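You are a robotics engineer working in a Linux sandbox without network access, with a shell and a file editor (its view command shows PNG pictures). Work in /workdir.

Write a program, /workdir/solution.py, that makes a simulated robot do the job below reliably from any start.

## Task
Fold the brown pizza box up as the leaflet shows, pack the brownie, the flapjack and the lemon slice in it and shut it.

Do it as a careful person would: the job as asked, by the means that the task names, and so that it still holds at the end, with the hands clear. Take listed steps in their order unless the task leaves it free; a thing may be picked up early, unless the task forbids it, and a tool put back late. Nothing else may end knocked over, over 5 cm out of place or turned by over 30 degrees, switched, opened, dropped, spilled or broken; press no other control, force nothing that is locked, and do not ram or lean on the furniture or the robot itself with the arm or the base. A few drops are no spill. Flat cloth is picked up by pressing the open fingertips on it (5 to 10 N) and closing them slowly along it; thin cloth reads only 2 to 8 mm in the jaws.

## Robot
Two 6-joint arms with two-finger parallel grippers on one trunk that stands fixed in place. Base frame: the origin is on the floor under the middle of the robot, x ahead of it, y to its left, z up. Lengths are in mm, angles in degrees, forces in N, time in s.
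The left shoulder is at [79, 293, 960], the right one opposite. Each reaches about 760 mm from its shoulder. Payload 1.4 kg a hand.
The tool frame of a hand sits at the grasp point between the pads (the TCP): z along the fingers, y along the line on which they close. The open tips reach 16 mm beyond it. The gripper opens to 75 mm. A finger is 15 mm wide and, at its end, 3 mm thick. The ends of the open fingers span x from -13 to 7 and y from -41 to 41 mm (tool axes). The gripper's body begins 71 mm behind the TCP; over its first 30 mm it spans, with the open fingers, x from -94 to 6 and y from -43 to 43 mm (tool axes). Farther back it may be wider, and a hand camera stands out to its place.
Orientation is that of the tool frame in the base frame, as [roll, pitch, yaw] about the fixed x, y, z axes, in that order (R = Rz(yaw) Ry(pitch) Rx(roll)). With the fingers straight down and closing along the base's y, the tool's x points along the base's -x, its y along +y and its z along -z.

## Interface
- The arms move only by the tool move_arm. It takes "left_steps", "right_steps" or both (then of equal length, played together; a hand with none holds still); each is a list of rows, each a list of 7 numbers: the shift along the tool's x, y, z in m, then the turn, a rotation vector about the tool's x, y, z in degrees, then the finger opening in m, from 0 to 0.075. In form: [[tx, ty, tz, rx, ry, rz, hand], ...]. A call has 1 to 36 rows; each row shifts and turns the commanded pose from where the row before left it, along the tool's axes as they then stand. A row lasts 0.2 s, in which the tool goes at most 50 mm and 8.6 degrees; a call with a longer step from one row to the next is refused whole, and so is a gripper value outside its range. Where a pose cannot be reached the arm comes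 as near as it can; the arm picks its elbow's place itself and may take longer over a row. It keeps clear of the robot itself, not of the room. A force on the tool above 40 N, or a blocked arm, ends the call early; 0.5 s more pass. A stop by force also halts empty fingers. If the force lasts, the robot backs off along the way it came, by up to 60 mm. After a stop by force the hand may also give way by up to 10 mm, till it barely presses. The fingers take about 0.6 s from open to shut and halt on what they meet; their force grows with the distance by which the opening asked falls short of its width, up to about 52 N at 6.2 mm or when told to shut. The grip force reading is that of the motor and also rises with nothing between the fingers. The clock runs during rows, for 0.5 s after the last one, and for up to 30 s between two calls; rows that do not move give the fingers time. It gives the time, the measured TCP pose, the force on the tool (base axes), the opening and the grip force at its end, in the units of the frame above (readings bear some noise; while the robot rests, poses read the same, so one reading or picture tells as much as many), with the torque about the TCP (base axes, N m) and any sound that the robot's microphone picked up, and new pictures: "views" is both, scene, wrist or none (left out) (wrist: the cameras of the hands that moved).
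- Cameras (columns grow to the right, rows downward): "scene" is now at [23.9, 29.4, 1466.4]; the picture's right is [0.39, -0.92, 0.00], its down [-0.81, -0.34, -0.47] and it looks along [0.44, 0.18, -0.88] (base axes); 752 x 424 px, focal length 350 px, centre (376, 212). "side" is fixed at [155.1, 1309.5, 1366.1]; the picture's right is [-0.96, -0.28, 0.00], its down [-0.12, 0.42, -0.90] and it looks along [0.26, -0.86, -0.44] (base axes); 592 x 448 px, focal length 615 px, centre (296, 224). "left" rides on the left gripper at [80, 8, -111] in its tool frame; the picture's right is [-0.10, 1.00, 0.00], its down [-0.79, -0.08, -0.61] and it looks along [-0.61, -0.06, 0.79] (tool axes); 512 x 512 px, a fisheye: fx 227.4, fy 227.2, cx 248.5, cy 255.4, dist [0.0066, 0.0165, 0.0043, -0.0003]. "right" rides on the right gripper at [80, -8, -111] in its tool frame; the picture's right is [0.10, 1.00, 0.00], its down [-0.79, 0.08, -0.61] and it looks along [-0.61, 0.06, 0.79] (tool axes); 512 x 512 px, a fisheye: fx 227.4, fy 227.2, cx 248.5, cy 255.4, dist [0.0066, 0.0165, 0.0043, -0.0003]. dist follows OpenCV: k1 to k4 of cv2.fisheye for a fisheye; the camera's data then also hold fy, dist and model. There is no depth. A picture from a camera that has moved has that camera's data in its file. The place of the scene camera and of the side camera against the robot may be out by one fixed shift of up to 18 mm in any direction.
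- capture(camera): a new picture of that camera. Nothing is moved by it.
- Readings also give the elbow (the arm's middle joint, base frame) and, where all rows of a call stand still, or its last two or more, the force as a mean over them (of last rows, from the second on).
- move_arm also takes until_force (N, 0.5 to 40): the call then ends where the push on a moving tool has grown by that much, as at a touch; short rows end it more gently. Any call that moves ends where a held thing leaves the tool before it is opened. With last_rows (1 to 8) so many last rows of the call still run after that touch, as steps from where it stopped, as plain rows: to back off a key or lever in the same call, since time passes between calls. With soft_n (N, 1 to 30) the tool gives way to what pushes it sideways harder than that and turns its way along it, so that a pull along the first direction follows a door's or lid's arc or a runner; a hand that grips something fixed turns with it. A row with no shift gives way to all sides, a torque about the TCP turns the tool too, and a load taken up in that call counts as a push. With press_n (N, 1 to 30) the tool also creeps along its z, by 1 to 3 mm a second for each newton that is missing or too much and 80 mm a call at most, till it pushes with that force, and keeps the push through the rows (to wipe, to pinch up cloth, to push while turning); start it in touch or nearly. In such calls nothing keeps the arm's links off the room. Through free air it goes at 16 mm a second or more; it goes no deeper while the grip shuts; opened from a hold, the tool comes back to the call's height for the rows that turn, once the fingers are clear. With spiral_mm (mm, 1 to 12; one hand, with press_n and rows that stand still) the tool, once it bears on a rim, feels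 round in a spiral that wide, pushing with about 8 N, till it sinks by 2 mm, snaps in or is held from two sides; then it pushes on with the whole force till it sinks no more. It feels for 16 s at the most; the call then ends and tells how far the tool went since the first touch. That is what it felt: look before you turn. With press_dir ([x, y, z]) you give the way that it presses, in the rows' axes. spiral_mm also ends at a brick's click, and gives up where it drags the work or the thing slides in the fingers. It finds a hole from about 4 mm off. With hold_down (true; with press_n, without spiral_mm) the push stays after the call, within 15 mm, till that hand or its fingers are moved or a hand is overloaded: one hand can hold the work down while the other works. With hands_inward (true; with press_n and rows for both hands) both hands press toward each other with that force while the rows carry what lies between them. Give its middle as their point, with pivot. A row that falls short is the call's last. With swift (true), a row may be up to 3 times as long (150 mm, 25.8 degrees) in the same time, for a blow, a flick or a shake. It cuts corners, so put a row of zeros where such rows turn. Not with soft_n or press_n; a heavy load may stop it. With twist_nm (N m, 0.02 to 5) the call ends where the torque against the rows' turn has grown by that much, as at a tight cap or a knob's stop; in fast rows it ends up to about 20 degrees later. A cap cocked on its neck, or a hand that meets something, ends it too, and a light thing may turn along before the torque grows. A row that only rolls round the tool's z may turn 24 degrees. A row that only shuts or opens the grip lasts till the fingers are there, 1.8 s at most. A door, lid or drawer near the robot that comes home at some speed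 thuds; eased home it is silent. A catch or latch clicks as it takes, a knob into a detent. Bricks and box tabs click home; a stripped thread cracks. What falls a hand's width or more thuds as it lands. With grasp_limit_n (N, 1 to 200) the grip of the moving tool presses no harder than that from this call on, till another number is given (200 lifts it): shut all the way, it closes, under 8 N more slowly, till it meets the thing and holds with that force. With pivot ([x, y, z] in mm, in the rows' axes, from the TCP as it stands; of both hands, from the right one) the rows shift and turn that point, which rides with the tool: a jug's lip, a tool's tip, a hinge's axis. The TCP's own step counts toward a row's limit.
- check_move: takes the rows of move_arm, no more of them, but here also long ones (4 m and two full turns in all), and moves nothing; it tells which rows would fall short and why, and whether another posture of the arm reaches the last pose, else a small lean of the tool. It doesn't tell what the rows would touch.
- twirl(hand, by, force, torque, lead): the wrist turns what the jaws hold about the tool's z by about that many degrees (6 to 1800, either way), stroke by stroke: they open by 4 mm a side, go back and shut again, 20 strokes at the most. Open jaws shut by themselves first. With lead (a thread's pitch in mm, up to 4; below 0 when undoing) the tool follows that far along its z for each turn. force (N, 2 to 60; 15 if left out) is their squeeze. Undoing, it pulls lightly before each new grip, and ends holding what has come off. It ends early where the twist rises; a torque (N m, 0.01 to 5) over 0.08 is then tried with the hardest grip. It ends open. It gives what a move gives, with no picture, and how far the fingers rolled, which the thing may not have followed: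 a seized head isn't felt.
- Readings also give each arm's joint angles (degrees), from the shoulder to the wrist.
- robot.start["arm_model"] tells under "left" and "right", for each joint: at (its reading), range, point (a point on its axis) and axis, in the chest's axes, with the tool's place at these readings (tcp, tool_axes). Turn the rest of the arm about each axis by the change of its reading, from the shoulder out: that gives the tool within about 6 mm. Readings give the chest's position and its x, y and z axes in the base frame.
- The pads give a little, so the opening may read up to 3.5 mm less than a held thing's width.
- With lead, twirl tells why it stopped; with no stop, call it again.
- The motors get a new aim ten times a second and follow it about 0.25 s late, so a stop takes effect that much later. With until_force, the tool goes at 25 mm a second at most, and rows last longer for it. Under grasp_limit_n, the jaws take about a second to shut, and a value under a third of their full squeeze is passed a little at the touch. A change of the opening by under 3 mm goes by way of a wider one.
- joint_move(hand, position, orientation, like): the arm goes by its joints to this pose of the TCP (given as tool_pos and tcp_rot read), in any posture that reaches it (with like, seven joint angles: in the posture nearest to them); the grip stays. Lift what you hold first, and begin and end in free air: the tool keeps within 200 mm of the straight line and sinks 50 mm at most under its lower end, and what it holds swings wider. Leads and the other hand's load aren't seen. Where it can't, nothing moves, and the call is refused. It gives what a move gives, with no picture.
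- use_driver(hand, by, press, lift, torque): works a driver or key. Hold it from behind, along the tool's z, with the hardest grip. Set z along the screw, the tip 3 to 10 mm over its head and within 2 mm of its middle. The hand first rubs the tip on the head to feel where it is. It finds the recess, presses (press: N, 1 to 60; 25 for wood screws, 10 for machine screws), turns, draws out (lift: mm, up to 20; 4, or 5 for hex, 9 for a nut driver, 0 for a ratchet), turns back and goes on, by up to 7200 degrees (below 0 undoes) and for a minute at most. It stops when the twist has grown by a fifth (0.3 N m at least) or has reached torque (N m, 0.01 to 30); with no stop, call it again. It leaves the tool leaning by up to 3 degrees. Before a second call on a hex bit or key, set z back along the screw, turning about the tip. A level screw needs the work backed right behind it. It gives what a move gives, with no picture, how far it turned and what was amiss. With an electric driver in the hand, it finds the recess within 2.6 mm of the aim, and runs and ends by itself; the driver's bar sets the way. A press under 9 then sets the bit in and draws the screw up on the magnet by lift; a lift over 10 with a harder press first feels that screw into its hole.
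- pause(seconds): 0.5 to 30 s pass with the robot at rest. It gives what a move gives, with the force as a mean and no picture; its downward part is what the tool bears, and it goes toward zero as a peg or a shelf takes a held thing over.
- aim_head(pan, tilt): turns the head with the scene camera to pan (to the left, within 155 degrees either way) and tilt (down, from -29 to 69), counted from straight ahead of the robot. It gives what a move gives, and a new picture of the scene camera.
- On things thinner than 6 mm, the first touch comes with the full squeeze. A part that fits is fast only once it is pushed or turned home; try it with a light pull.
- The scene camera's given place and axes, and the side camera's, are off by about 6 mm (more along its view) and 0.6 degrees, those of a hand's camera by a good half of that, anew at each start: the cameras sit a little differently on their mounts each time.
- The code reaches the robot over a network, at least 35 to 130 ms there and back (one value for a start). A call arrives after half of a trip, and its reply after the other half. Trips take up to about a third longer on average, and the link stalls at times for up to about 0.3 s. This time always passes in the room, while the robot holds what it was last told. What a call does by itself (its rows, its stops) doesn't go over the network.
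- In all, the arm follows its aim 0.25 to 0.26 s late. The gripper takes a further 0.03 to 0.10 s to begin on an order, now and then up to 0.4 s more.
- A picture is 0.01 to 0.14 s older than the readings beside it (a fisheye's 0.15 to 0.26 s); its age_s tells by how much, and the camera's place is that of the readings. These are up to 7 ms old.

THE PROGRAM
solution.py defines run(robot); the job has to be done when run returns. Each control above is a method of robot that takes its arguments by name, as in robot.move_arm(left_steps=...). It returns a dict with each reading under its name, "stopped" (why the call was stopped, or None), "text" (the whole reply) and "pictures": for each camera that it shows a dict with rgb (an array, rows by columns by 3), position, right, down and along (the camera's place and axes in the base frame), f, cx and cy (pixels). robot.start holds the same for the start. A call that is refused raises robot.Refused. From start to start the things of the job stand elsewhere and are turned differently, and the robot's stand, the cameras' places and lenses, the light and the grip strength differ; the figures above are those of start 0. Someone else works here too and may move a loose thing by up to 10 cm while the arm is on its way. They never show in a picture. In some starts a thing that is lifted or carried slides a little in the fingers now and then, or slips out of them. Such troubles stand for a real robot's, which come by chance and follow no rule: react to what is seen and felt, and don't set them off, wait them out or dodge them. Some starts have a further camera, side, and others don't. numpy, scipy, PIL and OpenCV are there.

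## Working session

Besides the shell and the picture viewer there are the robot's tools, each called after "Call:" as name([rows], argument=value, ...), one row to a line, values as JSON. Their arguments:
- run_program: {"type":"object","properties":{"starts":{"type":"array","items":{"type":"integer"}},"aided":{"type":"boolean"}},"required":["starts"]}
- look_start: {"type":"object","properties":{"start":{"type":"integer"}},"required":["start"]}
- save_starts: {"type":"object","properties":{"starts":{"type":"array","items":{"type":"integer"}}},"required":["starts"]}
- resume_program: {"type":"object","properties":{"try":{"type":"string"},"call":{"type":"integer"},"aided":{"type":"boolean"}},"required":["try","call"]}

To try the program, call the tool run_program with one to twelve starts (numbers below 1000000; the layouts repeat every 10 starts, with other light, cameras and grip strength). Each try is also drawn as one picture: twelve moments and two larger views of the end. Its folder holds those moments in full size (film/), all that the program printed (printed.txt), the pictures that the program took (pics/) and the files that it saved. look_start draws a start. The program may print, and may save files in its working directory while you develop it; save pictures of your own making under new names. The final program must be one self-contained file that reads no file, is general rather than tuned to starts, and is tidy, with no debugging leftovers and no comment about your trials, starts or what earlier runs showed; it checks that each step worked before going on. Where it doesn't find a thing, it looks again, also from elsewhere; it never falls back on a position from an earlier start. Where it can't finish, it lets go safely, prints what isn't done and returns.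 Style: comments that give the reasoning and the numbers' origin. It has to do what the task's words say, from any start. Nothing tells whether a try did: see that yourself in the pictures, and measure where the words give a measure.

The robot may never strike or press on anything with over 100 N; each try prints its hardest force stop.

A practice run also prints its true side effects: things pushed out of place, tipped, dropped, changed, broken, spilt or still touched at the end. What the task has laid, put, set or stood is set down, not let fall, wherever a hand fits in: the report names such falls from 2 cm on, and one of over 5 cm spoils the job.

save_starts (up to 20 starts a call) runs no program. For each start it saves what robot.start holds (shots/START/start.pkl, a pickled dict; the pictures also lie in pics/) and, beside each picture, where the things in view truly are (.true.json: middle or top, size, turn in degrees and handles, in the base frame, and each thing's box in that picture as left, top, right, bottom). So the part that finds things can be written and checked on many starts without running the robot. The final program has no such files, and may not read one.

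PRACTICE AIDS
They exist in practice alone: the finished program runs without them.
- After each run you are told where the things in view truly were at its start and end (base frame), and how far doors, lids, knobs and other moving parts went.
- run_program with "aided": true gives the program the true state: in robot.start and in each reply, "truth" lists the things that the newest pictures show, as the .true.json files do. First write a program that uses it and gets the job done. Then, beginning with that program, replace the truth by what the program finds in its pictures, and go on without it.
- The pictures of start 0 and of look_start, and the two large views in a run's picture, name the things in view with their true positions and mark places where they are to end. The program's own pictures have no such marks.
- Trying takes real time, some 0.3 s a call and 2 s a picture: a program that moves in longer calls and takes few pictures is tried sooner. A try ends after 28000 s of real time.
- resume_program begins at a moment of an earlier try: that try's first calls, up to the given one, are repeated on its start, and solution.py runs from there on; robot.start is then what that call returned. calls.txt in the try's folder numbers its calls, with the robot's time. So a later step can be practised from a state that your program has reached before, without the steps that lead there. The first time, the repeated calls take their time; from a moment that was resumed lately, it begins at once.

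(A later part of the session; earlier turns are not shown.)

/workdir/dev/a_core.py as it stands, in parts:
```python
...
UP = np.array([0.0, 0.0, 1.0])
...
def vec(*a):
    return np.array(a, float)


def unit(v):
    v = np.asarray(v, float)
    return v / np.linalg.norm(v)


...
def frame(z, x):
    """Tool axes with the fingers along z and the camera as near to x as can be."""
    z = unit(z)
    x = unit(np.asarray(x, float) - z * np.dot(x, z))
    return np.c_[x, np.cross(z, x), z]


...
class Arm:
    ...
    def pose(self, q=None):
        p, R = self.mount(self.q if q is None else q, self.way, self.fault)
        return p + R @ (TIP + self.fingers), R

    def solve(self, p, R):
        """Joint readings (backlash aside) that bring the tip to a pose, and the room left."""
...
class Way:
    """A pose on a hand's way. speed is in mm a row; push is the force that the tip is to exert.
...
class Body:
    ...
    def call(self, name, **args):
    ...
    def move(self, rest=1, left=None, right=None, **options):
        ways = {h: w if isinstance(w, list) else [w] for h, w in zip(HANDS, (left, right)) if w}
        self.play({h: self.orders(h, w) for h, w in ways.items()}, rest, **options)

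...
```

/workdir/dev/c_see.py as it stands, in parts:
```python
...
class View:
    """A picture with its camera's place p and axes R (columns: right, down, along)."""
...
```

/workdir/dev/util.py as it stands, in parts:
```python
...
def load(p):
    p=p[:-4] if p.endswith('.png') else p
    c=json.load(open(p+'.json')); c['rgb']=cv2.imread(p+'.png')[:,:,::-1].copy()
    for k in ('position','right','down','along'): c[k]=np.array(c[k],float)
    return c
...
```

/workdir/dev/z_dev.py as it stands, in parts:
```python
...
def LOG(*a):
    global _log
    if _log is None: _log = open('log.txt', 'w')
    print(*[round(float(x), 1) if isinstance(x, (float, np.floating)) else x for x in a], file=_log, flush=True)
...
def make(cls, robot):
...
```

```bash
cd /workdir/dev; cat a_core.py b_box.py
```

```text
import cv2
import numpy as np
from scipy.ndimage import gaussian_filter, map_coordinates
from scipy.optimize import least_squares
from scipy.spatial.transform import Rotation

HANDS = ('left', 'right')
SIDE = {'left': 1.0, 'right': -1.0}
UP = np.array([0.0, 0.0, 1.0])
TABLE = 740.0


class Failed(Exception):
    """A step did not work and cannot be put right."""


# ---------------------------------------------------------------- geometry

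def vec(*a):
    return np.array(a, float)


def unit(v):
    v = np.asarray(v, float)
    return v / np.linalg.norm(v)


def turn(v):
    """Rotation matrix of a rotation vector in degrees."""
    return cv2.Rodrigues(np.radians(np.asarray(v, float)))[0]


def turn_of(R):
    return np.degrees(Rotation.from_matrix(R).as_rotvec())


def cosd(a):
    return np.cos(np.radians(a))


def sind(a):
    return np.sin(np.radians(a))


def frame(z, x):
    """Tool axes with the fingers along z and the camera as near to x as can be."""
    z = unit(z)
    x = unit(np.asarray(x, float) - z * np.dot(x, z))
    return np.c_[x, np.cross(z, x), z]


# The arm's links, from arm_model with all joints turned back to zero.
RANGE = np.array([[-148, 173], [-88, 118], [2, 175], [-88, 88], [2, 178], [-118, 118]], float)
UPPER, FORE, KINK = 264.0, np.hypot(60, 245), np.degrees(np.arctan2(60, 245))


def links(hand, q):
    """Points on the six joint axes, the axes, and the TCP's pose, for a faultless arm."""
    s = SIDE[hand]
    steps = [(60, 300 * s, 960), (20, 0, 0), (0, 0, 264), (-60, 0, 245), (0, 0, 74), (0, 0, 0)]
    axes = [(0, 0, -s), (0, 1, 0), (0, 1, 0), (0, 1, 0), (-s, 0, 0), (0, 1, 0)]
    p, R, P, A = np.zeros(3), np.eye(3), [], []
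    for step, axis, angle in zip(steps, axes, q):
        p = p + R @ step
        P.append(p)
        A.append(R @ axis)
        R = R @ turn(np.multiply(axis, angle))
    return (np.array(P), np.array(A), p + R @ (44, -166.3 * s, 0),
            R @ np.array([[1, 0, 0], [0, 0, -s], [0, s, 0]]))


def joints_for(hand, p, R):
    """Elbow-up joint angles for a TCP pose, and the room left to the nearest limit (degrees or mm)."""
    s, x, z = SIDE[hand], R[:, 0], R[:, 2]
    w = p - 166.3 * z - 44 * x - (60, 300 * s, 960)
    swing = np.arctan2(w[1], w[0])
    out = vec(np.cos(swing), np.sin(swing), 0)
    pitch = np.arctan2(z @ out, z[2]) % (2 * np.pi)
    r, h = w @ out - 20 - 74 * np.sin(pitch), w[2] - 74 * np.cos(pitch)
    bend = np.arccos(np.clip((r * r + h * h - UPPER ** 2 - FORE ** 2) / (2 * UPPER * FORE), -1, 1))
    lean = np.arctan2(r, h) - np.arctan2(FORE * np.sin(bend), UPPER + FORE * np.cos(bend))
    x0 = np.cos(pitch) * out - np.sin(pitch) * UP
    q = np.degrees([-s * swing, lean, bend, pitch - lean - bend,
                    np.arccos(np.clip(s * (z[0] * out[1] - z[1] * out[0]), -1, 1)),
                    -s * np.arctan2(np.cross(x0, x) @ z, x0 @ x)]) + vec(0, 0, KINK, -KINK, 0, 0)
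    return q, min((q - RANGE[:, 0]).min(), (RANGE[:, 1] - q).min(), UPPER + FORE - np.hypot(r, h))


# ---------------------------------------------------------------- the arms

TIP = vec(0, 0, 16)                                   # middle of the fingers' ends, from the TCP
PLAY = vec(0.17, 0.0, 0.0, 0.13, 0.22, 0.26)          # half the gears' backlash, degrees
STIFF = np.radians(vec(80, 80, 80, 10, 10, 10))       # joint stiffness, N m a degree
BASE_MIDDLE = vec(400, 0, 800)


class Arm:
    """One arm: how it differs from a faultless one, its friction, and what it was last told.

    All poses outside this class are true poses of the fingers' ends ("the tip")."""

    def __init__(self, hand, reading):
        self.hand = hand
        self.fault = np.zeros(18)      # joint zeros (6), shift and turn of the base (6) and of the camera (6)
        self.fingers = np.zeros(3)     # where the camera sees the tip, against where it should be
        self.drag = np.array([[0.4, 1.2, 1.1, 0.8, 0.7, 0.6]] * 2)   # lag by friction, going down and going up
        self.way = np.zeros(6)         # the way that each joint last went
        self.gap = 75.0
        self.read(reading)
        self.told = self.q.copy()
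        self.aim = self.pose()
        self.aim_q = self.q.copy()
        self.push = np.zeros(3)

    def read(self, reading):
        """The pose reads finer than the joint angles, so the joints are taken from it."""
        R = Rotation.from_euler('xyz', reading[self.hand + '_tcp_rot'], degrees=True).as_matrix()
        self.q = joints_for(self.hand, vec(*reading[self.hand + '_tool_pos']), R)[0]
        self.force = vec(*reading.get(self.hand + '_mean force', reading[self.hand + '_contact_force']))
        self.opening = reading[self.hand + '_finger_gap']

    def mount(self, q, way, fault):
        """True pose of the tool frame that the camera's data refer to."""
        _, _, p, R = links(self.hand, q + fault[:6] - PLAY * way)
        B = turn(fault[9:12])
        p, R = B @ (p - BASE_MIDDLE) + BASE_MIDDLE + fault[6:9], B @ R
        return p + R @ fault[12:15], R @ turn(fault[15:18])

    def pose(self, q=None):
        p, R = self.mount(self.q if q is None else q, self.way, self.fault)
        return p + R @ (TIP + self.fingers), R

    def solve(self, p, R):
        """Joint readings (backlash aside) that bring the tip to a pose, and the room left."""
        f = self.fault
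        Rf = R @ turn(f[15:18]).T
        pf = p - R @ (TIP + self.fingers) - Rf @ f[12:15]
        B = turn(f[9:12])
        q, room = joints_for(self.hand, B.T @ (pf - f[6:9] - BASE_MIDDLE) + BASE_MIDDLE, B.T @ Rf)
        q = q - f[:6]
        return q, min(room, (q - RANGE[:, 0]).min(), (RANGE[:, 1] - q).min())

    def order(self, p, R, push):
        """The joint order that brings the tip to a pose: past it by each joint's friction,
        and by the give of the soft joints under the force that the tip is to exert."""
        q, room = self.solve(p, R)
        if room < 0:
            raise Failed('the %s hand cannot reach %s' % (self.hand, np.round(p)))
        step = q - self.aim_q
        self.way = np.clip(self.way + step / 0.12, -1, 1)
        self.aim, self.aim_q, self.push = (p, R), q, push
        P, A, tcp, axes = links(self.hand, q)
        give = np.cross(A, (tcp + axes @ TIP - P) / 1000) @ push / STIFF
        return q + self.way * (PLAY + np.where(self.way > 0, self.drag[1], self.drag[0])) + give

    def rows_to(self, q, gap):
        """Rows from the last order to a new one; one row, unless that would be too long."""
        _, _, p0, R0 = links(self.hand, self.told)
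        _, _, p1, R1 = links(self.hand, q)
        spin = turn_of(R0.T @ R1)
        self.told, self.gap = q, gap
        return R0.T @ (p1 - p0), spin, gap


def cut_rows(shift, spin, gap, n):
    return [[*(turn(spin * i / n).T @ shift / n / 1000), *(spin / n), gap / 1000] for i in range(n)]


class Way:
    """A pose on a hand's way. speed is in mm a row; push is the force that the tip is to exert.
    The tip goes there in a straight line or, if `free`, by turning each joint evenly."""

    def __init__(self, p, R, gap=None, speed=35.0, push=(0, 0, 0), free=False):
        self.p, self.R, self.gap, self.speed, self.push, self.free = vec(*p), R, gap, speed, vec(*push), free


class Body:
    """Moves the hands along ways given in true coordinates."""

    def __init__(self, robot):
        self.robot = robot
        self.last = robot.start
        self.arms = {h: Arm(h, robot.start) for h in HANDS}
        self.heard = ''

    def call(self, name, **args):
        reply = getattr(self.robot, name)(**args)
        if 'left_tool_pos' in reply:
            self.last = reply
            for arm in self.arms.values():
                arm.read(reply)
        self.heard += ' '.join(line for line in reply['text'].split('\n') if 'sound' in line or 'hear' in line)
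        return reply

    def orders(self, hand, ways):
        arm, out = self.arms[hand], []
        gap = arm.gap
        for w in ways:
            (p0, R0), push0, gap0 = arm.aim, arm.push, gap
            gap = gap if w.gap is None else w.gap
            spin = turn_of(R0.T @ w.R)
            n = int(np.ceil(max(np.linalg.norm(w.p - p0) / w.speed, np.linalg.norm(spin) / min(7.0, 2.5 + w.speed / 4),
                                np.linalg.norm(w.push - push0) / 3.0, abs(gap - gap0) / 25.0, 1)))
            q0, q1 = arm.aim_q, arm.solve(w.p, w.R)[0]
            for t in np.arange(1, n + 1) / n:
                p, R = p0 + (w.p - p0) * t, R0 @ turn(spin * t)
                if w.free and t < 1:
                    p, R = arm.pose(q0 + (q1 - q0) * t + PLAY * arm.way)
                out.append((arm.order(p, R, push0 + (w.push - push0) * t), gap0 + (gap - gap0) * t))
        return out

    def play(self, orders, rest=1, **options):
        """Sends joint orders as rows, both hands in step."""
        rows = {h: [] for h in orders}
        for i in range(max(len(o) for o in orders.values()) + rest):
            legs = {h: self.arms[h].rows_to(*o[min(i, len(o) - 1)]) for h, o in orders.items()}
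            n = max(int(max(np.linalg.norm(s) / 49.0, np.linalg.norm(r) / 8.4)) + 1 for s, r, _ in legs.values())
            for h in orders:
                rows[h] += cut_rows(*legs[h], n)
        total = len(next(iter(rows.values())))
        size = int(np.ceil(total / np.ceil(total / 36)))
        for i in range(0, total, size):
            reply = self.call('move_arm', **{h + '_steps': r[i:i + size] for h, r in rows.items()}, **options)
            if reply['stopped'] or 'out of reach' in reply['text']:
                for h in orders:
                    arm = self.arms[h]
                    arm.told, arm.aim, arm.aim_q, arm.push = arm.q.copy(), arm.pose(), arm.q.copy(), np.zeros(3)
                raise Failed('a move was cut short: %s' % (reply['stopped'] or [
                    line for line in reply['text'].split('\n') if 'out of reach' in line]))

    def move(self, rest=1, left=None, right=None, **options):
        ways = {h: w if isinstance(w, list) else [w] for h, w in zip(HANDS, (left, right)) if w}
        self.play({h: self.orders(h, w) for h, w in ways.items()}, rest, **options)

    def miss(self, hand):
        arm = self.arms[hand]
        return arm.pose()[0] - arm.aim[0]

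    def settle(self, *hands, within=1.0):
        """In free air: nudges each joint that has stuck short of its aim, or slid past it."""
        for _ in range(3):
            orders = {}
            for h in hands:
                arm = self.arms[h]
                if np.linalg.norm(self.miss(h)) < within:
                    continue
                left = arm.aim_q + PLAY * arm.way - arm.q
                q = arm.told.copy()
                for j in np.nonzero(abs(left) > 0.06)[0]:
                    s = np.sign(left[j])
                    if (arm.told[j] - arm.q[j]) * s > 0.6 * arm.drag[int(s > 0), j]:
                        q[j] += left[j]
                    else:
                        q[j] = arm.aim_q[j] + s * (PLAY[j] + 0.9 * arm.drag[int(s > 0), j])
                    arm.way[j] = s
                orders[h] = [(q, arm.gap)]
            if not orders:
                return
            before = {h: self.arms[h].q.copy() for h in orders}
            self.play(orders, rest=0)
            for h in orders:
                self.learn_drag(h, before[h], 0.08)

    def learn_drag(self, hand, before, least):
        """A joint that has just crept toward its order lags it by exactly its friction."""
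        arm = self.arms[hand]
        for j in range(6):
            s = np.sign(arm.q[j] - before[j])
            lag = (arm.told[j] - arm.q[j]) * s
            if abs(arm.q[j] - before[j]) > least and s == arm.way[j] and 0 < lag < 2.5:
                arm.drag[int(s > 0), j] += 0.35 * (lag - arm.drag[int(s > 0), j])


# ---------------------------------------------------------------- the box

CARD = 2.9
BASE_W, BASE_L, WALL = 91.6, 96.6, 53.0


def whole(half):
    return half + [(-x, y) for x, y in half[::-1]]


def make_panels():
    """The flat blank in its own frame: x across, y from the front wall to the lid, z up from
    the card's middle. Each panel: its parent, a point on its crease, the crease's axis (a
    positive turn folds it up), and its outline, anticlockwise."""
    P = {'base': (None, (0, 0), (0, 0), whole([(91.6, -96.6), (91.6, 96.6)])),
         'front': ('base', (0, -96.6), (-1, 0), whole([(91.6, -149.6), (91.6, -96.6)])),
         'top': ('front', (0, -149.6), (-1, 0), whole([(88.5, -156.5), (88.5, -149.6)])),
         'inner': ('top', (0, -156.5), (-1, 0), whole([(34, -207.6), (34, -210.7), (68, -210.7), (68, -207.6),
                                                      (86.7, -207.6), (88.5, -156.5)])),
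         'back': ('base', (0, 96.6), (1, 0), whole([(90.3, 96.6), (90.3, 149.5)])),
         'lid': ('back', (0, 149.5), (1, 0), whole([(87, 149.5), (87, 333)])),
         'flap': ('lid', (0, 333), (1, 0), whole([(82.4, 333), (70.8, 378.8)]))}
    for name, s in (('+', 1), ('-', -1)):
        def own(points):
            return [(s * x, y) for x, y in points][::s]
        P['side' + name] = ('base', (91.6 * s, 0), (0, -s), own([(91.6, -93.1), (144.8, -93.1), (144.8, 93.1), (91.6, 93.1)]))
        P['front ear' + name] = ('side' + name, (0, -93.1), (-1, 0),
                                 own([(93.5, -153.2), (133.2, -153.2), (142.9, -133.7), (142.9, -93.1), (93.5, -93.1)]))
        P['back ear' + name] = ('side' + name, (0, 93.1), (1, 0),
                                own([(93.5, 93.1), (142.9, 93.1), (142.9, 133.7), (133.2, 153.4), (93.5, 153.4)]))
        P['wing' + name] = ('lid', (87 * s, 0), (0, -s), own([(87, 156), (99, 160.5), (111, 169), (122.5, 185),
                                                              (132.5, 205), (132.5, 310), (87, 326.8)]))
    return {n: (parent, vec(*at, 0), vec(*axis, 0), np.c_[np.array(line, float), np.zeros(len(line))])
            for n, (parent, at, axis, line) in P.items()}


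PANELS = make_panels()
CREASES = [n for n in PANELS if n != 'base']


def panel_poses(angles):
    """Each panel's turn and shift from the flat blank, in the box's frame."""
    out = {'base': (np.eye(3), np.zeros(3))}
    for name in CREASES:
        parent, at, axis, _ = PANELS[name]
        R, t = out[parent]
        Q = turn(axis * angles[name])
        out[name] = (R @ Q, R @ (at - Q @ at) + t)
    return out


class Box:
    """Where the box lies on the table and how far each crease is folded."""

    def __init__(self, x, y, yaw):
        self.place = vec(x, y, yaw)
        self.angles = dict.fromkeys(CREASES, 0.0)

    @property
    def R(self):
        return turn(UP * self.place[2])

    def at(self, *p):
        """A point of the box's frame in the room."""
        return vec(*self.place[:2], TABLE + CARD / 2) + self.R @ vec(*p)

    def local(self, p):
        return (p - self.at(0, 0, 0)) @ self.R


def edge_samples(step=6.0):
    """Points along the panels' free edges: panel, place and outward direction in the flat blank."""
    names, points, normals = [], [], []
    for name, (parent, _, _, line) in PANELS.items():
        joined = [n for n in PANELS if PANELS[n][0] == name] + ([name] if parent else [])
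        for a, b in zip(line, np.roll(line, -1, 0)):
            length = np.linalg.norm(b - a)
            if length < 12 or any(np.linalg.norm(np.cross(np.array([a, b]) - PANELS[n][1], PANELS[n][2])) < 0.1
                                  for n in joined):
                continue
            for t in np.linspace(3.5, length - 3.5, max(2, int(length / step))):
                names.append(name)
                points.append(a + (b - a) * t / length)
                normals.append(np.cross(b - a, UP) / length)
    return np.array(names), np.array(points), np.array(normals)


EDGE_PANEL, EDGE_AT, EDGE_OUT = edge_samples()
```

```bash
cd /workdir/dev; cat c_see.py d_job0.py z_dev.py e.py
```

```text
# ---------------------------------------------------------------- seeing

class View:
    """A picture with its camera's place p and axes R (columns: right, down, along)."""

    def __init__(self, picture):
        self.lens = {k: v for k, v in picture.items() if k in ('f', 'fy', 'cx', 'cy', 'dist')}
        self.lens['cx'] -= 0.5       # the arrays count from a pixel's middle, the lens from its corner
        self.lens['cy'] -= 0.9
        self.p = vec(*picture['position'])
        self.R = Rotation.from_matrix(np.c_[picture['right'], picture['down'], picture['along']]).as_matrix()
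        self.rgb = gaussian_filter(np.asarray(picture['rgb'], np.float32), (0.6, 0.6, 0))
        # The log of red over blue: a colour cast shifts it by the same amount everywhere.
        self.warmth = np.log((self.rgb[..., 0] + 4) / (self.rgb[..., 2] + 4))

    def pixels(self, P, change=None):
        p, R = (self.p, self.R) if change is None else (self.p + change[:3], turn(change[3:]) @ self.R)
        x, y, z = np.moveaxis((P - p) @ R, -1, 0)
        L = self.lens
        if 'dist' in L:
            r = np.hypot(x, y) + 1e-9
            t = np.arctan2(r, z)
            s = t * np.polyval([*L['dist'][::-1], 1], t * t) / r
        else:
            s = 1 / np.maximum(z, 1e-3)
        return np.stack([L['cx'] + L['f'] * x * s, L['cy'] + L.get('fy', L['f']) * y * s], -1)

    def ray(self, u, v):
        L = self.lens
        x, y = (u - L['cx']) / L['f'], (v - L['cy']) / L.get('fy', L['f'])
        if 'dist' not in L:
            return self.R @ unit((x, y, 1))
        t = r = np.hypot(x, y) + 1e-9
        for _ in range(12):
            t = r / np.polyval([*L['dist'][::-1], 1], t * t)
        return self.R @ vec(np.sin(t) * x / r, np.sin(t) * y / r, np.cos(t))

    def shows(self, uv):
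        h, w = self.warmth.shape
        ok = (uv[..., 0] > 4) & (uv[..., 0] < w - 5) & (uv[..., 1] > 4) & (uv[..., 1] < h - 5)
        if 'dist' in self.lens:
            ok &= np.hypot(uv[..., 0] - self.lens['cx'], uv[..., 1] - self.lens['cy']) < 248
        return ok

    def shift(self, change):
        self.p, self.R = self.p + change[:3], turn(change[3:]) @ self.R


def sample(image, uv):
    return map_coordinates(image, [uv[..., 1], uv[..., 0]], order=1, mode='nearest')


def across(view, P, along, out, change=None):
    """Pixels of edge points, and the unit direction across each edge, outward, in the picture."""
    uv = view.pixels(P, change)
    t = view.pixels(P + along, change) - uv
    m = np.c_[t[:, 1], -t[:, 0]] / (np.linalg.norm(t, axis=1)[:, None] + 1e-9)
    return uv, m * np.where(np.sum(m * (view.pixels(P + out, change) - uv), 1) < 0, -1, 1)[:, None]


def peak(score, offsets):
    """Where each row of scores is highest, between samples, and how high."""
    k, rows = score.argmax(1), np.arange(len(score))
    inner = k.clip(1, score.shape[1] - 2)
    a, b, c = score[rows, inner - 1], score[rows, inner], score[rows, inner + 1]
    return offsets[inner] + 0.25 * (a - c) / np.minimum(a - 2 * b + c, -1e-6), np.where(k == inner, b, 0)


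def outline_steps(view, uv, m, reach):
    """Looks across each edge for the step from brown card to the paler, greyer table."""
    s = np.arange(-reach - 3, reach + 3.01, 0.5)
    X = uv[:, None] + s[None, :, None] * m[:, None]
    warm, blue = sample(view.warmth, X), sample(view.rgb[..., 2], X)
    score = ((blue[:, 7:-5] - blue[:, 5:-7]) * (warm[:, :-12] - warm[:, 12:] > 0.2)
             * (blue[:, 12:] > 1.25 * blue[:, :-12]))
    d, height = peak(score, s[6:-6])
    return uv + d[:, None] * m, (height > 2) & view.shows(uv)


def fit_camera(view, box, first=22):
    """Moves a camera until the flat blank's outline falls on its picture. Returns the fit's
    information matrix, or None where the outline is not there."""
    out = EDGE_OUT @ box.R.T
    P = EDGE_AT @ box.R.T + box.at(0, 0, 0)
    P[:, 2] += np.where(np.sum((view.p - P) * out, 1) > 0, -CARD / 2, CARD / 2)   # a near edge shows its foot
    prior = vec(20, 20, 20, 6, 6, 6) / 0.3
    x = np.zeros(6)
    for reach in [r for r in (30, 22, 14, 8, 5, 3) if r <= first]:
        uv, m = across(view, P, np.cross(UP, out), out, x)
        found, ok = outline_steps(view, uv, m, reach)
        fit = least_squares(lambda x: np.r_[np.sum((view.pixels(P[ok], x) - found[ok]) * m[ok], 1), x / prior],
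                            x, loss='cauchy', f_scale=max(0.5, reach / 6))
        x = fit.x
    if np.sum(abs(fit.fun[:-6]) < 0.7) < max(60, 0.65 * ok.sum()):
        return None
    view.shift(x)
    return fit.jac.T @ fit.jac


def tip_offset(view, p, R, gap):
    """How far the fingers' ends lie from where the camera's data put them (tool axes).
    Each finger's end is the topmost point of a dark shape; it is the corner at x = 7."""
    rays = []
    half = gap / 2 + 1.5
    for s in (-1, 1):
        guess = view.pixels(p + R @ vec(7, s * half, 16))
        u, v = np.meshgrid(np.arange(-14, 14, 0.25), np.arange(-14, 14, 0.25))
        grey = sample(view.rgb[..., 0], np.stack([u + guess[0], v + guess[1]], -1))
        dark, light = np.percentile(grey, 3), np.median(grey[:40])
        shape = grey < (dark + light) / 2
        count, label = cv2.connectedComponents(shape.astype(np.uint8))
        if light < 1.7 * dark or not shape[-1].any():
            return None
        shape = label == np.bincount(label[-1][shape[-1]]).argmax()
        top = np.nonzero(shape.any(1))[0][0]
        if top < 4 or top > 96:
            return None
        rays.append(view.ray(guess[0] + u[top:top + 4][shape[top:top + 4]].mean(), guess[1] + v[top, 0]))
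    far = np.linalg.lstsq(np.c_[-rays[0], rays[1]], 2 * half * R[:, 1], rcond=None)[0]
    return R.T @ (view.p + (far[0] * rays[0] + far[1] * rays[1]) / 2 - p) - vec(7, 0, 16)


# How far an arm's faults may be expected to go: joint zeros, base, camera (degrees and mm).
FAULT_SIZE = vec(1.5, 1.5, 1.5, 2.5, 2, 2.5, 6, 6, 6, 1, 1, 1, 4, 4, 4, 1, 1, 2)


def calibrate(arms, box, sightings):
    """Fits both arms' faults and the blank's place to the hand cameras' views of the blank."""
    def misfit(x):
        seen, out = Box(*x[36:]), []
        for hand, q, way, (lens_p, lens_R), (p_in_box, R_in_box), weight in sightings:
            p, R = arms[hand].mount(q, way, x[:18] if hand == 'left' else x[18:36])
            out.append(weight @ np.r_[p + R @ lens_p - seen.at(*p_in_box), turn_of(R @ lens_R @ (seen.R @ R_in_box).T)])
        return np.r_[np.ravel(out), x[:36] / np.tile(FAULT_SIZE, 2), (x[36:] - box.place) / 30]

    fit = least_squares(misfit, np.r_[arms['left'].fault, arms['right'].fault, box.place], loss='soft_l1', f_scale=2)
    arms['left'].fault, arms['right'].fault, box.place = fit.x[:18], fit.x[18:36], fit.x[36:]
    return fit.fun[:-39].reshape(-1, 6)


# ---------------------------------------------------------------- the job

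def heading(deg):
    return vec(cosd(deg), sind(deg), 0)


def hand_axes(hand, p, out=0.0, aside=0.0, roll=0.0):
    """Fingers down at p, leaning away from the shoulder by `out`, to the left by `aside`, and rolled."""
    e = unit((np.asarray(p) - (60, 300 * SIDE[hand], 0)) * (1, 1, 0))
    z = np.tan(np.radians(out)) * e + np.tan(np.radians(aside)) * np.cross(UP, e) - UP
    return frame(z, -e) @ turn(UP * roll)


class Eyes(Body):
    """Adds the cameras."""

    def hand_view(self, hand):
        """A picture from a hand's camera, placed by what is known of the arm's faults."""
        arm = self.arms[hand]
        view = View(self.call('capture', camera=hand)['pictures'][hand])
        _, _, p, R = links(hand, arm.q)
        view.mount = R.T @ (view.p - p), R.T @ view.R
        p, R = arm.mount(arm.q, arm.way, arm.fault)
        view.p, view.R, view.tool = p + R @ view.mount[0], R @ view.mount[1], (p, R)
        return view

    def park_way(self, hand):
        p = vec(270, 430 * SIDE[hand], 960)
        return Way(p, hand_axes(hand, p, 5), speed=45, free=True)

    def survey(self):
        """Each hand looks at the flat blank from several postures; that gives the arms' faults."""
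        sightings = []
        for hand in HANDS:
            arm, tips = self.arms[hand], []
            s = SIDE[hand]
            for dx, dy, z, out, aside, roll in ((-60, 60, 150, 5, 0, 0), (-20, -40, 100, 30, -20, 50),
                                               (20, 40, 90, 35, 20, 0), (-40, 100, 110, 10, 20, -50),
                                               (-80, 0, 90, -5, -15, -20), (-50, -60, 120, 25, 10, 60)):
                p = self.box.at(dx, s * dy + 30, z)
                for lean in np.arange(out, 60, 4):
                    R = hand_axes(hand, p, lean, s * aside, s * roll)
                    if arm.solve(p, R)[1] > 12:
                        break
                    p = p - 8 * unit((p - (60, 300 * s, 0)) * (1, 1, 0))
                self.move(**{hand: Way(p, R, 75, free=True)}, rest=2)
                view = self.hand_view(hand)
                tip = tip_offset(view, *view.tool, arm.opening)
                if tip is not None:
                    tips.append(tip)
                info = fit_camera(view, self.box)
                LOG(hand, 'tip', tip, 'fit', info is not None)
                if info is None:
                    continue
                # A picture's own scatter (half a pixel), and what the arm's model cannot follow.
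                spread = np.linalg.inv(info) * 0.25 + np.diag(vec(0.4, 0.4, 0.4, 0.1, 0.1, 0.1) ** 2)
                sightings.append((hand, arm.q.copy(), arm.way.copy(), view.mount,
                                  (self.box.local(view.p), self.box.R.T @ view.R),
                                  np.linalg.inv(np.linalg.cholesky(spread))))
                if len(sightings) % 6 == 1:
                    keep = self.box.place.copy()
                    calibrate(self.arms, self.box, sightings)
                    self.refresh()
            arm.fingers = np.median(tips, 0)
            self.refresh()
            self.move(**{hand: [Way(arm.aim[0] + 50 * UP, arm.aim[1]), self.park_way(hand)]})
        r = calibrate(self.arms, self.box, sightings)
        self.refresh()
        LOG('resid', r.std(0), 'box', self.box.place, [(a.fault, a.fingers) for a in self.arms.values()])

    def refresh(self):
        """After a change in an arm's model: the same joints now mean another pose."""
        for arm in self.arms.values():
            arm.aim = arm.pose(arm.aim_q + PLAY * arm.way)


import pickle, base64, copy, traceback, time
np.set_printoptions(precision=1, suppress=True, linewidth=220)
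_log = None
def LOG(*a):
    global _log
    if _log is None: _log = open('log.txt', 'w')
    print(*[round(float(x), 1) if isinstance(x, (float, np.floating)) else x for x in a], file=_log, flush=True)
TRUE_NAMES = {'left side': 'side-', 'right side': 'side+', 'left front ear': 'front ear-', 'right front ear': 'front ear+',
              'left back ear': 'back ear-', 'right back ear': 'back ear+', 'front wall': 'front', 'wall top': 'top',
              'inner wall': 'inner', 'back wall': 'back', 'lid': 'lid', 'lid flap': 'flap', 'left lid wing': 'wing-', 'right lid wing': 'wing+'}
class Counted:
    def __init__(s, robot, n):
        s._r, s.n, s.start, s.Refused, s.truth, s.fresh, s.truths = robot, n, robot.start, robot.Refused, {}, set(), {}
        s.take(robot.start)
    def take(s, r):
        if r.get('truth'):
            s.fresh = set()
            for t in r['truth']:
                n = t['name'].replace('brown pizza box', '').strip() or 'box'
                n = TRUE_NAMES.get(n, n); s.truth[n] = t; s.fresh.add(n)
    def __getattr__(s, k):
        f = getattr(s._r, k)
        def g(**a):
            r = f(**a); s.n += 1; s.take(r)
            ex = [l for l in r['text'].split('\n') if not l.startswith(('left_', 'right_', 'time_s', 'chest', 'head', 'left joints', 'right joints'))]
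            if ex and k == 'move_arm': LOG('   #', s.n, ex)
            return r
        return g
def show(j, tag='', cam=None):
    """logs the truth"""
    r = j.robot
    if cam: j.call('capture', camera=cam)
    b = r.truth.get('box')
    LOG('T', r.n, tag, b and (b['centre'], b['yaw'], b['tilt']), {n: round(t['now']) for n, t in r.truth.items() if 'now' in t and n in r.fresh and abs(t['now']) > .5})
def where(j, h, tag=''):
    a = j.arms[h]
    LOG(' ', j.robot.n, tag, h[0], 'at', j.box.local(a.pose()[0]), 'miss', j.miss(h) @ j.box.R, 'lag', a.told - a.q, 'F', a.force @ j.box.R, 'gap', a.opening)
def mark(j, name):
    d = {k: v for k, v in j.__dict__.items() if k not in ('robot', 'last')}
    def plain(v):
        if isinstance(v, (Arm, Box)): return ('OBJ', type(v).__name__, plain(v.__dict__))
        if isinstance(v, dict): return {k: plain(x) for k, x in v.items()}
        return v
    pickle.dump((j.robot.n, plain(d), j.robot.truth), open('mark_%s.pkl' % name.replace(' ', '_'), 'wb'))
    LOG('== MARK', name, 'call', j.robot.n, 't', j.last['time_s'])
def make(cls, robot):
    if RESUME is None: return cls(Counted(robot, 0))
    n, d, truth = pickle.loads(base64.b64decode(RESUME))
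    def obj(v):
        if isinstance(v, tuple) and len(v) == 3 and isinstance(v[0], str) and v[0] == 'OBJ':
            o = object.__new__(globals()[v[1]]); o.__dict__.update(obj(v[2])); return o
        if isinstance(v, dict): return {k: obj(x) for k, x in v.items()}
        return v
    j = object.__new__(cls); j.__dict__.update(obj(d)); j.robot = Counted(robot, n); j.last = robot.start
    j.robot.truth = {**truth, **j.robot.truth}
    return j
def run(robot):
    j = make(Eyes, robot); b = j.box
    j.call('aim_head', pan=12, tilt=58)
    X, Y = b.R[:, 0], b.R[:, 1]
    y0 = 20; O = X; C = b.at(91.6, y0, 0); h = 'left'
    def info(tag):
        a = j.arms[h]; p, R = a.pose(); o = R[:, 1] * np.sign(R[:, 1] @ O) * a.opening / 2
        LOG('  ', j.robot.n, tag, 'gap', a.opening, 'out', b.local(p + o), 'miss', j.miss(h) @ b.R, 'lean', np.degrees(np.arcsin(unit(o)[2])), 'F', a.force @ b.R, 'lag', a.told - a.q)
    ph = b.at(-65, 0, 1.5); Rh = hand_axes('right', ph, 18); ph = ph - Rh @ vec(7, 0, 0)
    j.move(right=[Way(ph + 60 * UP, Rh, 0, free=True), Way(ph + 8 * UP, Rh, speed=12)]); j.settle('right')
    j.move(right=[Way(ph - 4 * UP, Rh, speed=3), Way(ph, Rh, push=-14 * UP)]); where(j, 'right')
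    def arc(t, r=53.2, dz=-1.5, F=0.0, T=0.0, lean=-6, gap=75, **k):
        R = turn(np.cross(O, UP) * lean) @ frame(-UP, Y); c = R[:, 1] * np.sign(R[:, 1] @ O) * gap / 2
        d = O * cosd(t) + UP * sind(t); n = UP * cosd(t) - O * sind(t)
        return Way(C + r * d + dz * UP - c, R, gap, push=-F * d + T * n, **{'speed': 4, **k})
    j.move(left=[arc(0, 59, 50, free=True, speed=35, lean=0), arc(0, 59, 8, speed=12)]); j.settle('left'); info('hover')
    j.move(left=[arc(0, 59, -4), arc(0, 59, -1.5, 0, -4)]); info('down')
    j.move(left=[arc(0, F=3, T=-4), arc(0, F=6.5, T=-3)], right=[Way(ph, Rh, push=-14 * UP + 1.5 * X), Way(ph, Rh, push=-14 * UP + 3 * X)]); info('push'); where(j, 'right'); show(j, 'touch', 'left')
    mark(j, 'touch')
    for a0, a1 in ((0, 9), (9, 24), (24, 45)):
        j.move(left=[arc(t, T=min(t / 5.5, 1.1 + t / 12), F=6.5 if t < 24 else 6.5 - (t - 24) / 6) for t in np.arange(a0 + 3, a1 + 1, 3)]); info(a1); show(j, a1, 'left')
    mark(j, 'up')
    j.move(left=[arc(10, 62, speed=8)], right=Way(ph, Rh, push=-14 * UP)); show(j, 'released', 'left')
    mark(j, 'rel')
```

```bash
cd /workdir; ls runs/023_start4 runs/023_start4/*/; cat runs/023_start4/log.txt; cat runs/023_start4/printed.txt; dev/vw 023 -k 0.6 -n 4 film
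```

```text
runs/023_start4:
calls.txt
film
film.png
log.txt
mark_rel.pkl
mark_touch.pkl
mark_up.pkl
pics
printed.txt
solution.py

runs/023_start4/film/:
00_47s.png
01_54s.png
02_54s.png
03_55s.png
04_61s.png
05_66s.png
06_66s.png
07_72s.png
08_77s.png
09_83s.png
10_83s.png
11_85s.png

runs/023_start4/pics/:
038_scene.json
038_scene.png
054_left.json
054_left.png
056_left.json
056_left.png
058_left.json
058_left.png
061_left.json
061_left.png
063_left.json
063_left.png
  33  r at [-67.    1.5   4.5] miss [-4.2 -4.8  0.8] lag [ 0.1  4.3  1.4  2.4 -0.6  0. ] F [ 0.2  0.5 10.4] gap 0.0
   # 34 ['the left forearm leant on something, up to 7 N']
   # 35 ['the left forearm leant on something, up to 15 N']
   # 36 ['the left forearm leant on something, up to 22 N']
   # 37 ['the left forearm leant on something, up to 27 N']
   37 hover gap 75.3 out [155.7  20.9  16.9] miss [4.8 0.9 8.1] lean -4.8 F [-11.4   4.6   7.6] lag [ 0.8  6.4  1.4 -0.9  0.7  0.7]
   # 38 ['the left forearm leant on something, up to 27 N']
   38 down gap 75.3 out [156.4  21.8  14.5] miss [ 5.6  1.6 15. ] lean -4.4 F [-0.6  1.2  2.5] lag [ 0.7  2.1  0.3 -0.1 -0.2  0.4]
   # 39 ['the left forearm leant on something, up to 15 N']
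   39 push gap 75.3 out [141.6  24.1   5. ] miss [-3.4  3.8  6.7] lean -6.3 F [10.8 -0.5  5.2] lag [ 0.7  1.7  2.5  6.8 -3.   1.6]
  39  r at [-63.4   0.8   4.3] miss [-0.6 -5.5  0.6] lag [-0.4  4.1  1.3  0.9  2.9 -0.6] F [-1.6 -1.5 11.6] gap 0.0
T 40 touch ([389.0, 133.0, 741.0], -11.0, 0) {}
== MARK touch call 40 t 77.5
   41 9 gap 75.3 out [110.1  25.9   7.1] miss [-33.5   5.1   4.7] lean -12.9 F [ 7.6 -1.   1. ] lag [ 0.4  0.   0.6  4.1 -1.2  1. ]
T 42 9 ([388.0, 133.0, 741.0], -11.0, 0) {}
   43 24 gap 75.3 out [78.1 30.5  9.6] miss [-60.3   9.1  -2.1] lean -19.2 F [ 6.1 -1.5 -1.7] lag [ 0.4 -1.3  0.6  0.7 -0.6  0.8]
T 44 24 ([388.0, 133.0, 741.0], -11.0, 0) {}
   45 45 gap 75.3 out [81.8 28.2 26.3] miss [-46.2   7.   -3.3] lean -16.2 F [ 6.9 -1.6 -1.4] lag [ 0.4 -1.8  0.6 -0.6 -0.3  0.6]
T 46 45 ([388.0, 133.0, 741.0], -11.0, 0) {}
== MARK up call 46 t 83.4
   # 47 ['the left forearm leant on something, up to 10 N']
T 48 released ([388.0, 133.0, 741.0], -11.0, 0) {}
== MARK rel call 48 t 85.3
/workdir/runs/023_start4 ['00_47s', '01_54s', '02_54s', '03_55s', '04_61s', '05_66s', '06_66s', '07_72s', '08_77s', '09_83s', '10_83s', '11_85s']
```

View /workdir/start0/pics/000_scene.png

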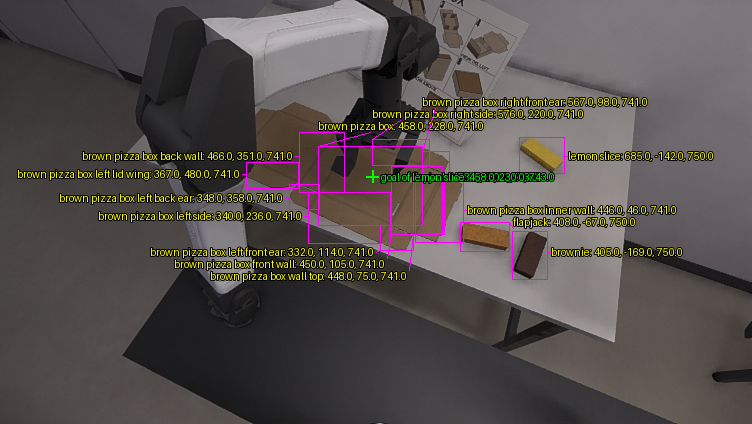

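View /workdir/start0/pics/000_side.png

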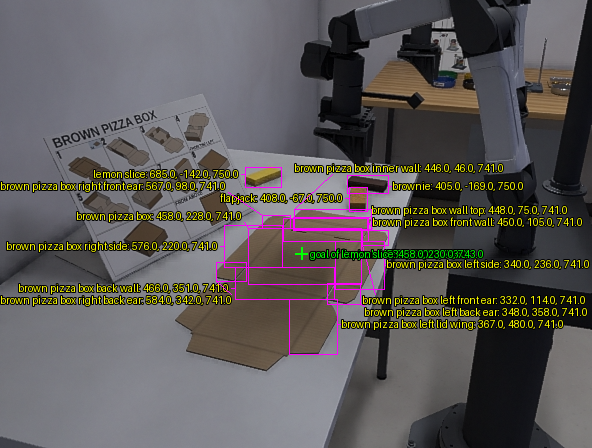

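View /workdir/tmp/a.png

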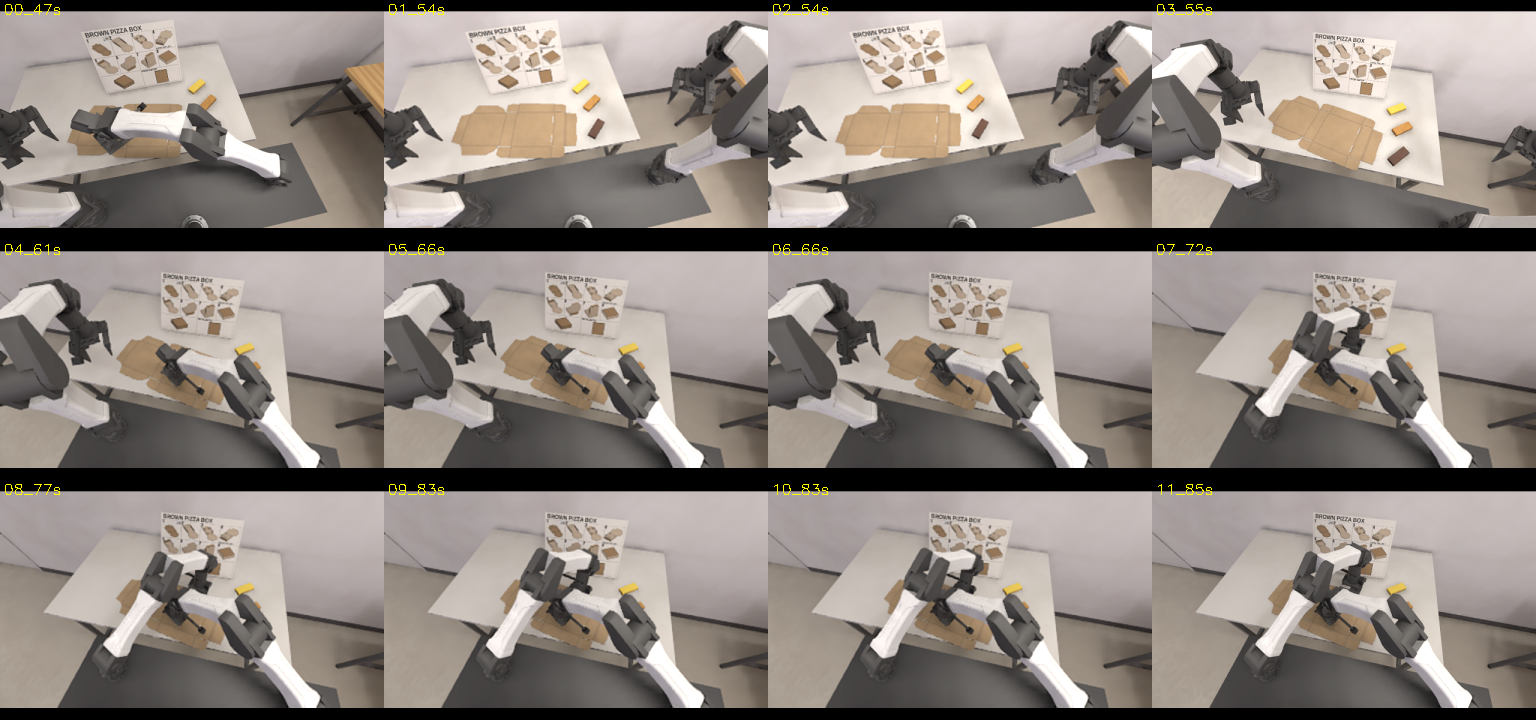

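```bash
cd /workdir; cat dev/util.py; ls shots/0 shots/0/pics; python3 - <<'E'
import json,glob
for s in range(10):
    T={}
    for f in glob.glob(f'/workdir/shots/{s}/pics/*.true.json'):
        d=json.load(open(f))
        for t in (d if isinstance(d,list) else d.get('things',d)):
            T[t['name']]=t
    print(s,[(n[:5],[round(v) for v in t['centre'][:2]],round(t['yaw'])) for n,t in T.items() if 'pizza box ' not in n and 'centre' in t])
E
```

```text
import json, numpy as np, cv2, pickle, glob
np.set_printoptions(precision=2,suppress=True,linewidth=200)
def load(p):
    p=p[:-4] if p.endswith('.png') else p
    c=json.load(open(p+'.json')); c['rgb']=cv2.imread(p+'.png')[:,:,::-1].copy()
    for k in ('position','right','down','along'): c[k]=np.array(c[k],float)
    return c
def proj(c,P):
    P=np.asarray(P,float); d=P-c['position']
    x,y,z=d@c['right'],d@c['down'],d@c['along']
    if 'dist' in c:
        r=np.hypot(x,y)+1e-9; t=np.arctan2(r,z); k=c['dist']; t2=t*t
        s=t*(1+t2*(k[0]+t2*(k[1]+t2*(k[2]+t2*k[3]))))/r
        return np.stack([c['cx']+c['f']*x*s,c['cy']+c['fy']*y*s],-1)
    return np.stack([c['cx']+c['f']*x/z,c['cy']+c['f']*y/z],-1)
def ray(c,u,v):
    x=(u-c['cx'])/c['f']; y=(v-c['cy'])/c.get('fy',c['f'])
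    if 'dist' in c:
        rd=np.hypot(x,y)+1e-9; t=rd;k=c['dist']
        for _ in range(20): t2=t*t; t=rd/(1+t2*(k[0]+t2*(k[1]+t2*(k[2]+t2*k[3]))))
        d=np.sin(t)*(x*c['right']+y*c['down'])/rd+np.cos(t)*c['along']
    else: d=x*c['right']+y*c['down']+c['along']
    return d/np.linalg.norm(d)
def onz(c,u,v,z):
    d=ray(c,u,v); return c['position']+d*(z-c['position'][2])/d[2]
def plane(c,o,ex,ey,nx,ny):
    i,j=np.meshgrid(np.arange(nx),np.arange(ny))
    uv=proj(c,np.asarray(o)+i[...,None]*np.asarray(ex)+j[...,None]*np.asarray(ey)).astype(np.float32)
    return cv2.remap(c['rgb'],uv[...,0],uv[...,1],cv2.INTER_CUBIC)
def save(n,im): cv2.imwrite('/workdir/tmp/'+n+'.png',np.ascontiguousarray(im[:,:,::-1]))
def grid(ims,n):
    ims=list(ims)
    while len(ims)%n: ims.append(ims[0]*0)
    return np.vstack([np.hstack(ims[i:i+n]) for i in range(0,len(ims),n)])
shots/0:
pics
start.pkl

shots/0/pics:
000_left.json
000_left.png
000_left.true.json
000_right.json
000_right.png
000_right.true.json
000_scene.json
000_scene.png
000_scene.true.json
000_side.json
000_side.png
000_side.true.json
0 [('brown', [458, 228], -4), ('brown', [405, -169], -7), ('flapj', [408, -67], -80), ('lemon', [685, -142], 64)]
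1 [('brown', [496, 136], 2), ('brown', [418, -224], 92), ('flapj', [545, -190], 36), ('lemon', [711, -198], 18)]
2 [('brown', [497, 46], 17), ('brown', [374, -317], 42), ('flapj', [518, -269], 28), ('lemon', [666, -298], 90)]
3 [('brown', [457, 71], 22), ('brown', [300, -272], 165), ('flapj', [467, -188], -166), ('lemon', [460, -303], -168)]
4 [('brown', [389, 133], -11), ('brown', [327, -165], 137), ('flapj', [475, -177], 128), ('lemon', [594, -144], 126)]
5 [('brown', [479, 292], 21), ('brown', [408, -150], -4), ('flapj', [396, -24], -55), ('lemon', [528, -44], 160)]
6 [('brown', [492, 44], 18), ('brown', [371, -211], 83), ('flapj', [484, -273], -77), ('lemon', [611, -240], 16)]
7 [('brown', [444, 280], 12), ('brown', [331, -145], -84), ('flapj', [580, -145], -82), ('lemon', [432, -47], 159)]
8 [('brown', [457, 251], -16), ('brown', [398, -256], -160), ('flapj', [479, -40], 124), ('lemon', [634, -75], -105)]
9 [('brown', [522, 115], 9), ('brown', [409, -139], -82), ('flapj', [564, -153], -129), ('lemon', [704, -135], -87)]
```

```bash
cd /workdir/dev; cat > e.py <<'E'
def run(robot):
    j = make(Eyes, robot); b = j.box
    j.call('aim_head', pan=0, tilt=50)
    p = vec(380, 20, 1050)
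    for z, x, g in (((0.0, -1, 0), (0, 0, 1), 3), ((0, -1, 0), (-1, 0, 0), 3), ((0, -1, 0), (-1, 0, 0), 75), ((0, -1, 0), (-.6, 0, .8), 3), ((0, -1, 0), (-.8, 0, -.6), 3)):
        R = frame(vec(0.15, -1, 0), x)
        q = vec(330, -90, 1130)
        LOG(j.arms['left'].solve(q, R))
        j.move(left=Way(q, R, g, free=True), rest=3)
        v = View(j.call('capture', camera='scene')['pictures']['scene'])
        pickle.dump((v.lens, v.p, v.R, j.arms['left'].pose(), j.arms['left'].q), open('v%d.pkl' % j.robot.n, 'wb'))
E
../mk -r 006 cal e.py; sed -i 's/^S.Body.call=call/def call2(self,name,**a):\n    r=call(self,name,**a); return r\nS.Body.call=call2/' dry; ./dry; cat ../tmp/log.txt
```

```text
resume 006_start4 call 27
(array([  41.2,    4.4,  131.1,  -47. ,   47.8, -180.5]), np.float64(-62.45987472292816))Traceback (most recent call last):
  File "/workdir/dev/./dry", line 22, in <module>
    S.run(Rb()); print('dry ok',{k:round(v,1) for k,v in rooms.items()})
    ~~~~~^^^^^^
  File "/workdir/solution.py", line 644, in run
    j.move(left=Way(q, R, g, free=True), rest=3)
    ~~~~~~^^^^^^^^^^^^^^^^^^^^^^^^^^^^^^^^^^^^^^
  File "/workdir/solution.py", line 233, in move
    self.play({h: self.orders(h, w) for h, w in ways.items()}, rest, **options)
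                  ~~~~~~~~~~~^^^^^^
  File "/workdir/solution.py", line 209, in orders
    out.append((arm.order(p, R, push0 + (w.push - push0) * t), gap0 + (gap - gap0) * t))
                ~~~~~~~~~^^^^^^^^^^^^^^^^^^^^^^^^^^^^^^^^^^^^
  File "/workdir/dev/./dry", line 19, in order
    r=self.solve(p,R)[1]; rooms[self.hand]=min(rooms.get(self.hand,99),r); q=o(self,p,R,push)
                                                                             ~^^^^^^^^^^^^^^^
  File "/workdir/solution.py", line 148, in order
    raise Failed('the %s hand cannot reach %s' % (self.hand, np.round(p)))
solution.Failed: the left hand cannot reach [ 514.   98. 1035.]
```

```bash
cd /workdir/dev; cat > e.py <<'E'
def run(robot):
    j = make(Eyes, robot)
    q = vec(290, 720, 1000)
    look = unit(q + (0, 0, 90) - vec(155, 1309, 1366))
    z = unit(-UP + look * look[2])
    s = unit(np.cross(look, z))
    for x, g in ((s, 3), (-look, 3), (-look, 75)):
        for sg in (1, -1):
            R = frame(z, x * sg)
            if j.arms['left'].solve(q, R)[1] > 3: break
        LOG(j.arms['left'].solve(q, R))
        j.move(left=Way(q, R, g, free=True), rest=3)
        if 'pictures' not in j.robot._r.__class__.__dict__ and not hasattr(j.robot._r, 'capture'): continue
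        v = View(j.call('capture', camera='side')['pictures']['side'])
        pickle.dump((v.rgb, v.lens, v.p, v.R, j.arms['left'].pose(), j.arms['left'].q), open('v%d.pkl' % j.robot.n, 'wb'))
E
../mk e.py; ./dry; cat ../tmp/log.txt
```

```text
dry ok {'left': np.float64(6.5), 'leftlag': np.float64(1.2)}
(array([-50.9,  43.5,  40.4,  80.4, 109.1, -40.6]), np.float64(7.60579260938151))
(array([-58.3,  42.4,  38. ,  81.5, 107. ,  41.9]), np.float64(6.494361596757059))
(array([-58.3,  42.4,  38. ,  81.5, 107. ,  41.9]), np.float64(6.494361596757059))
```

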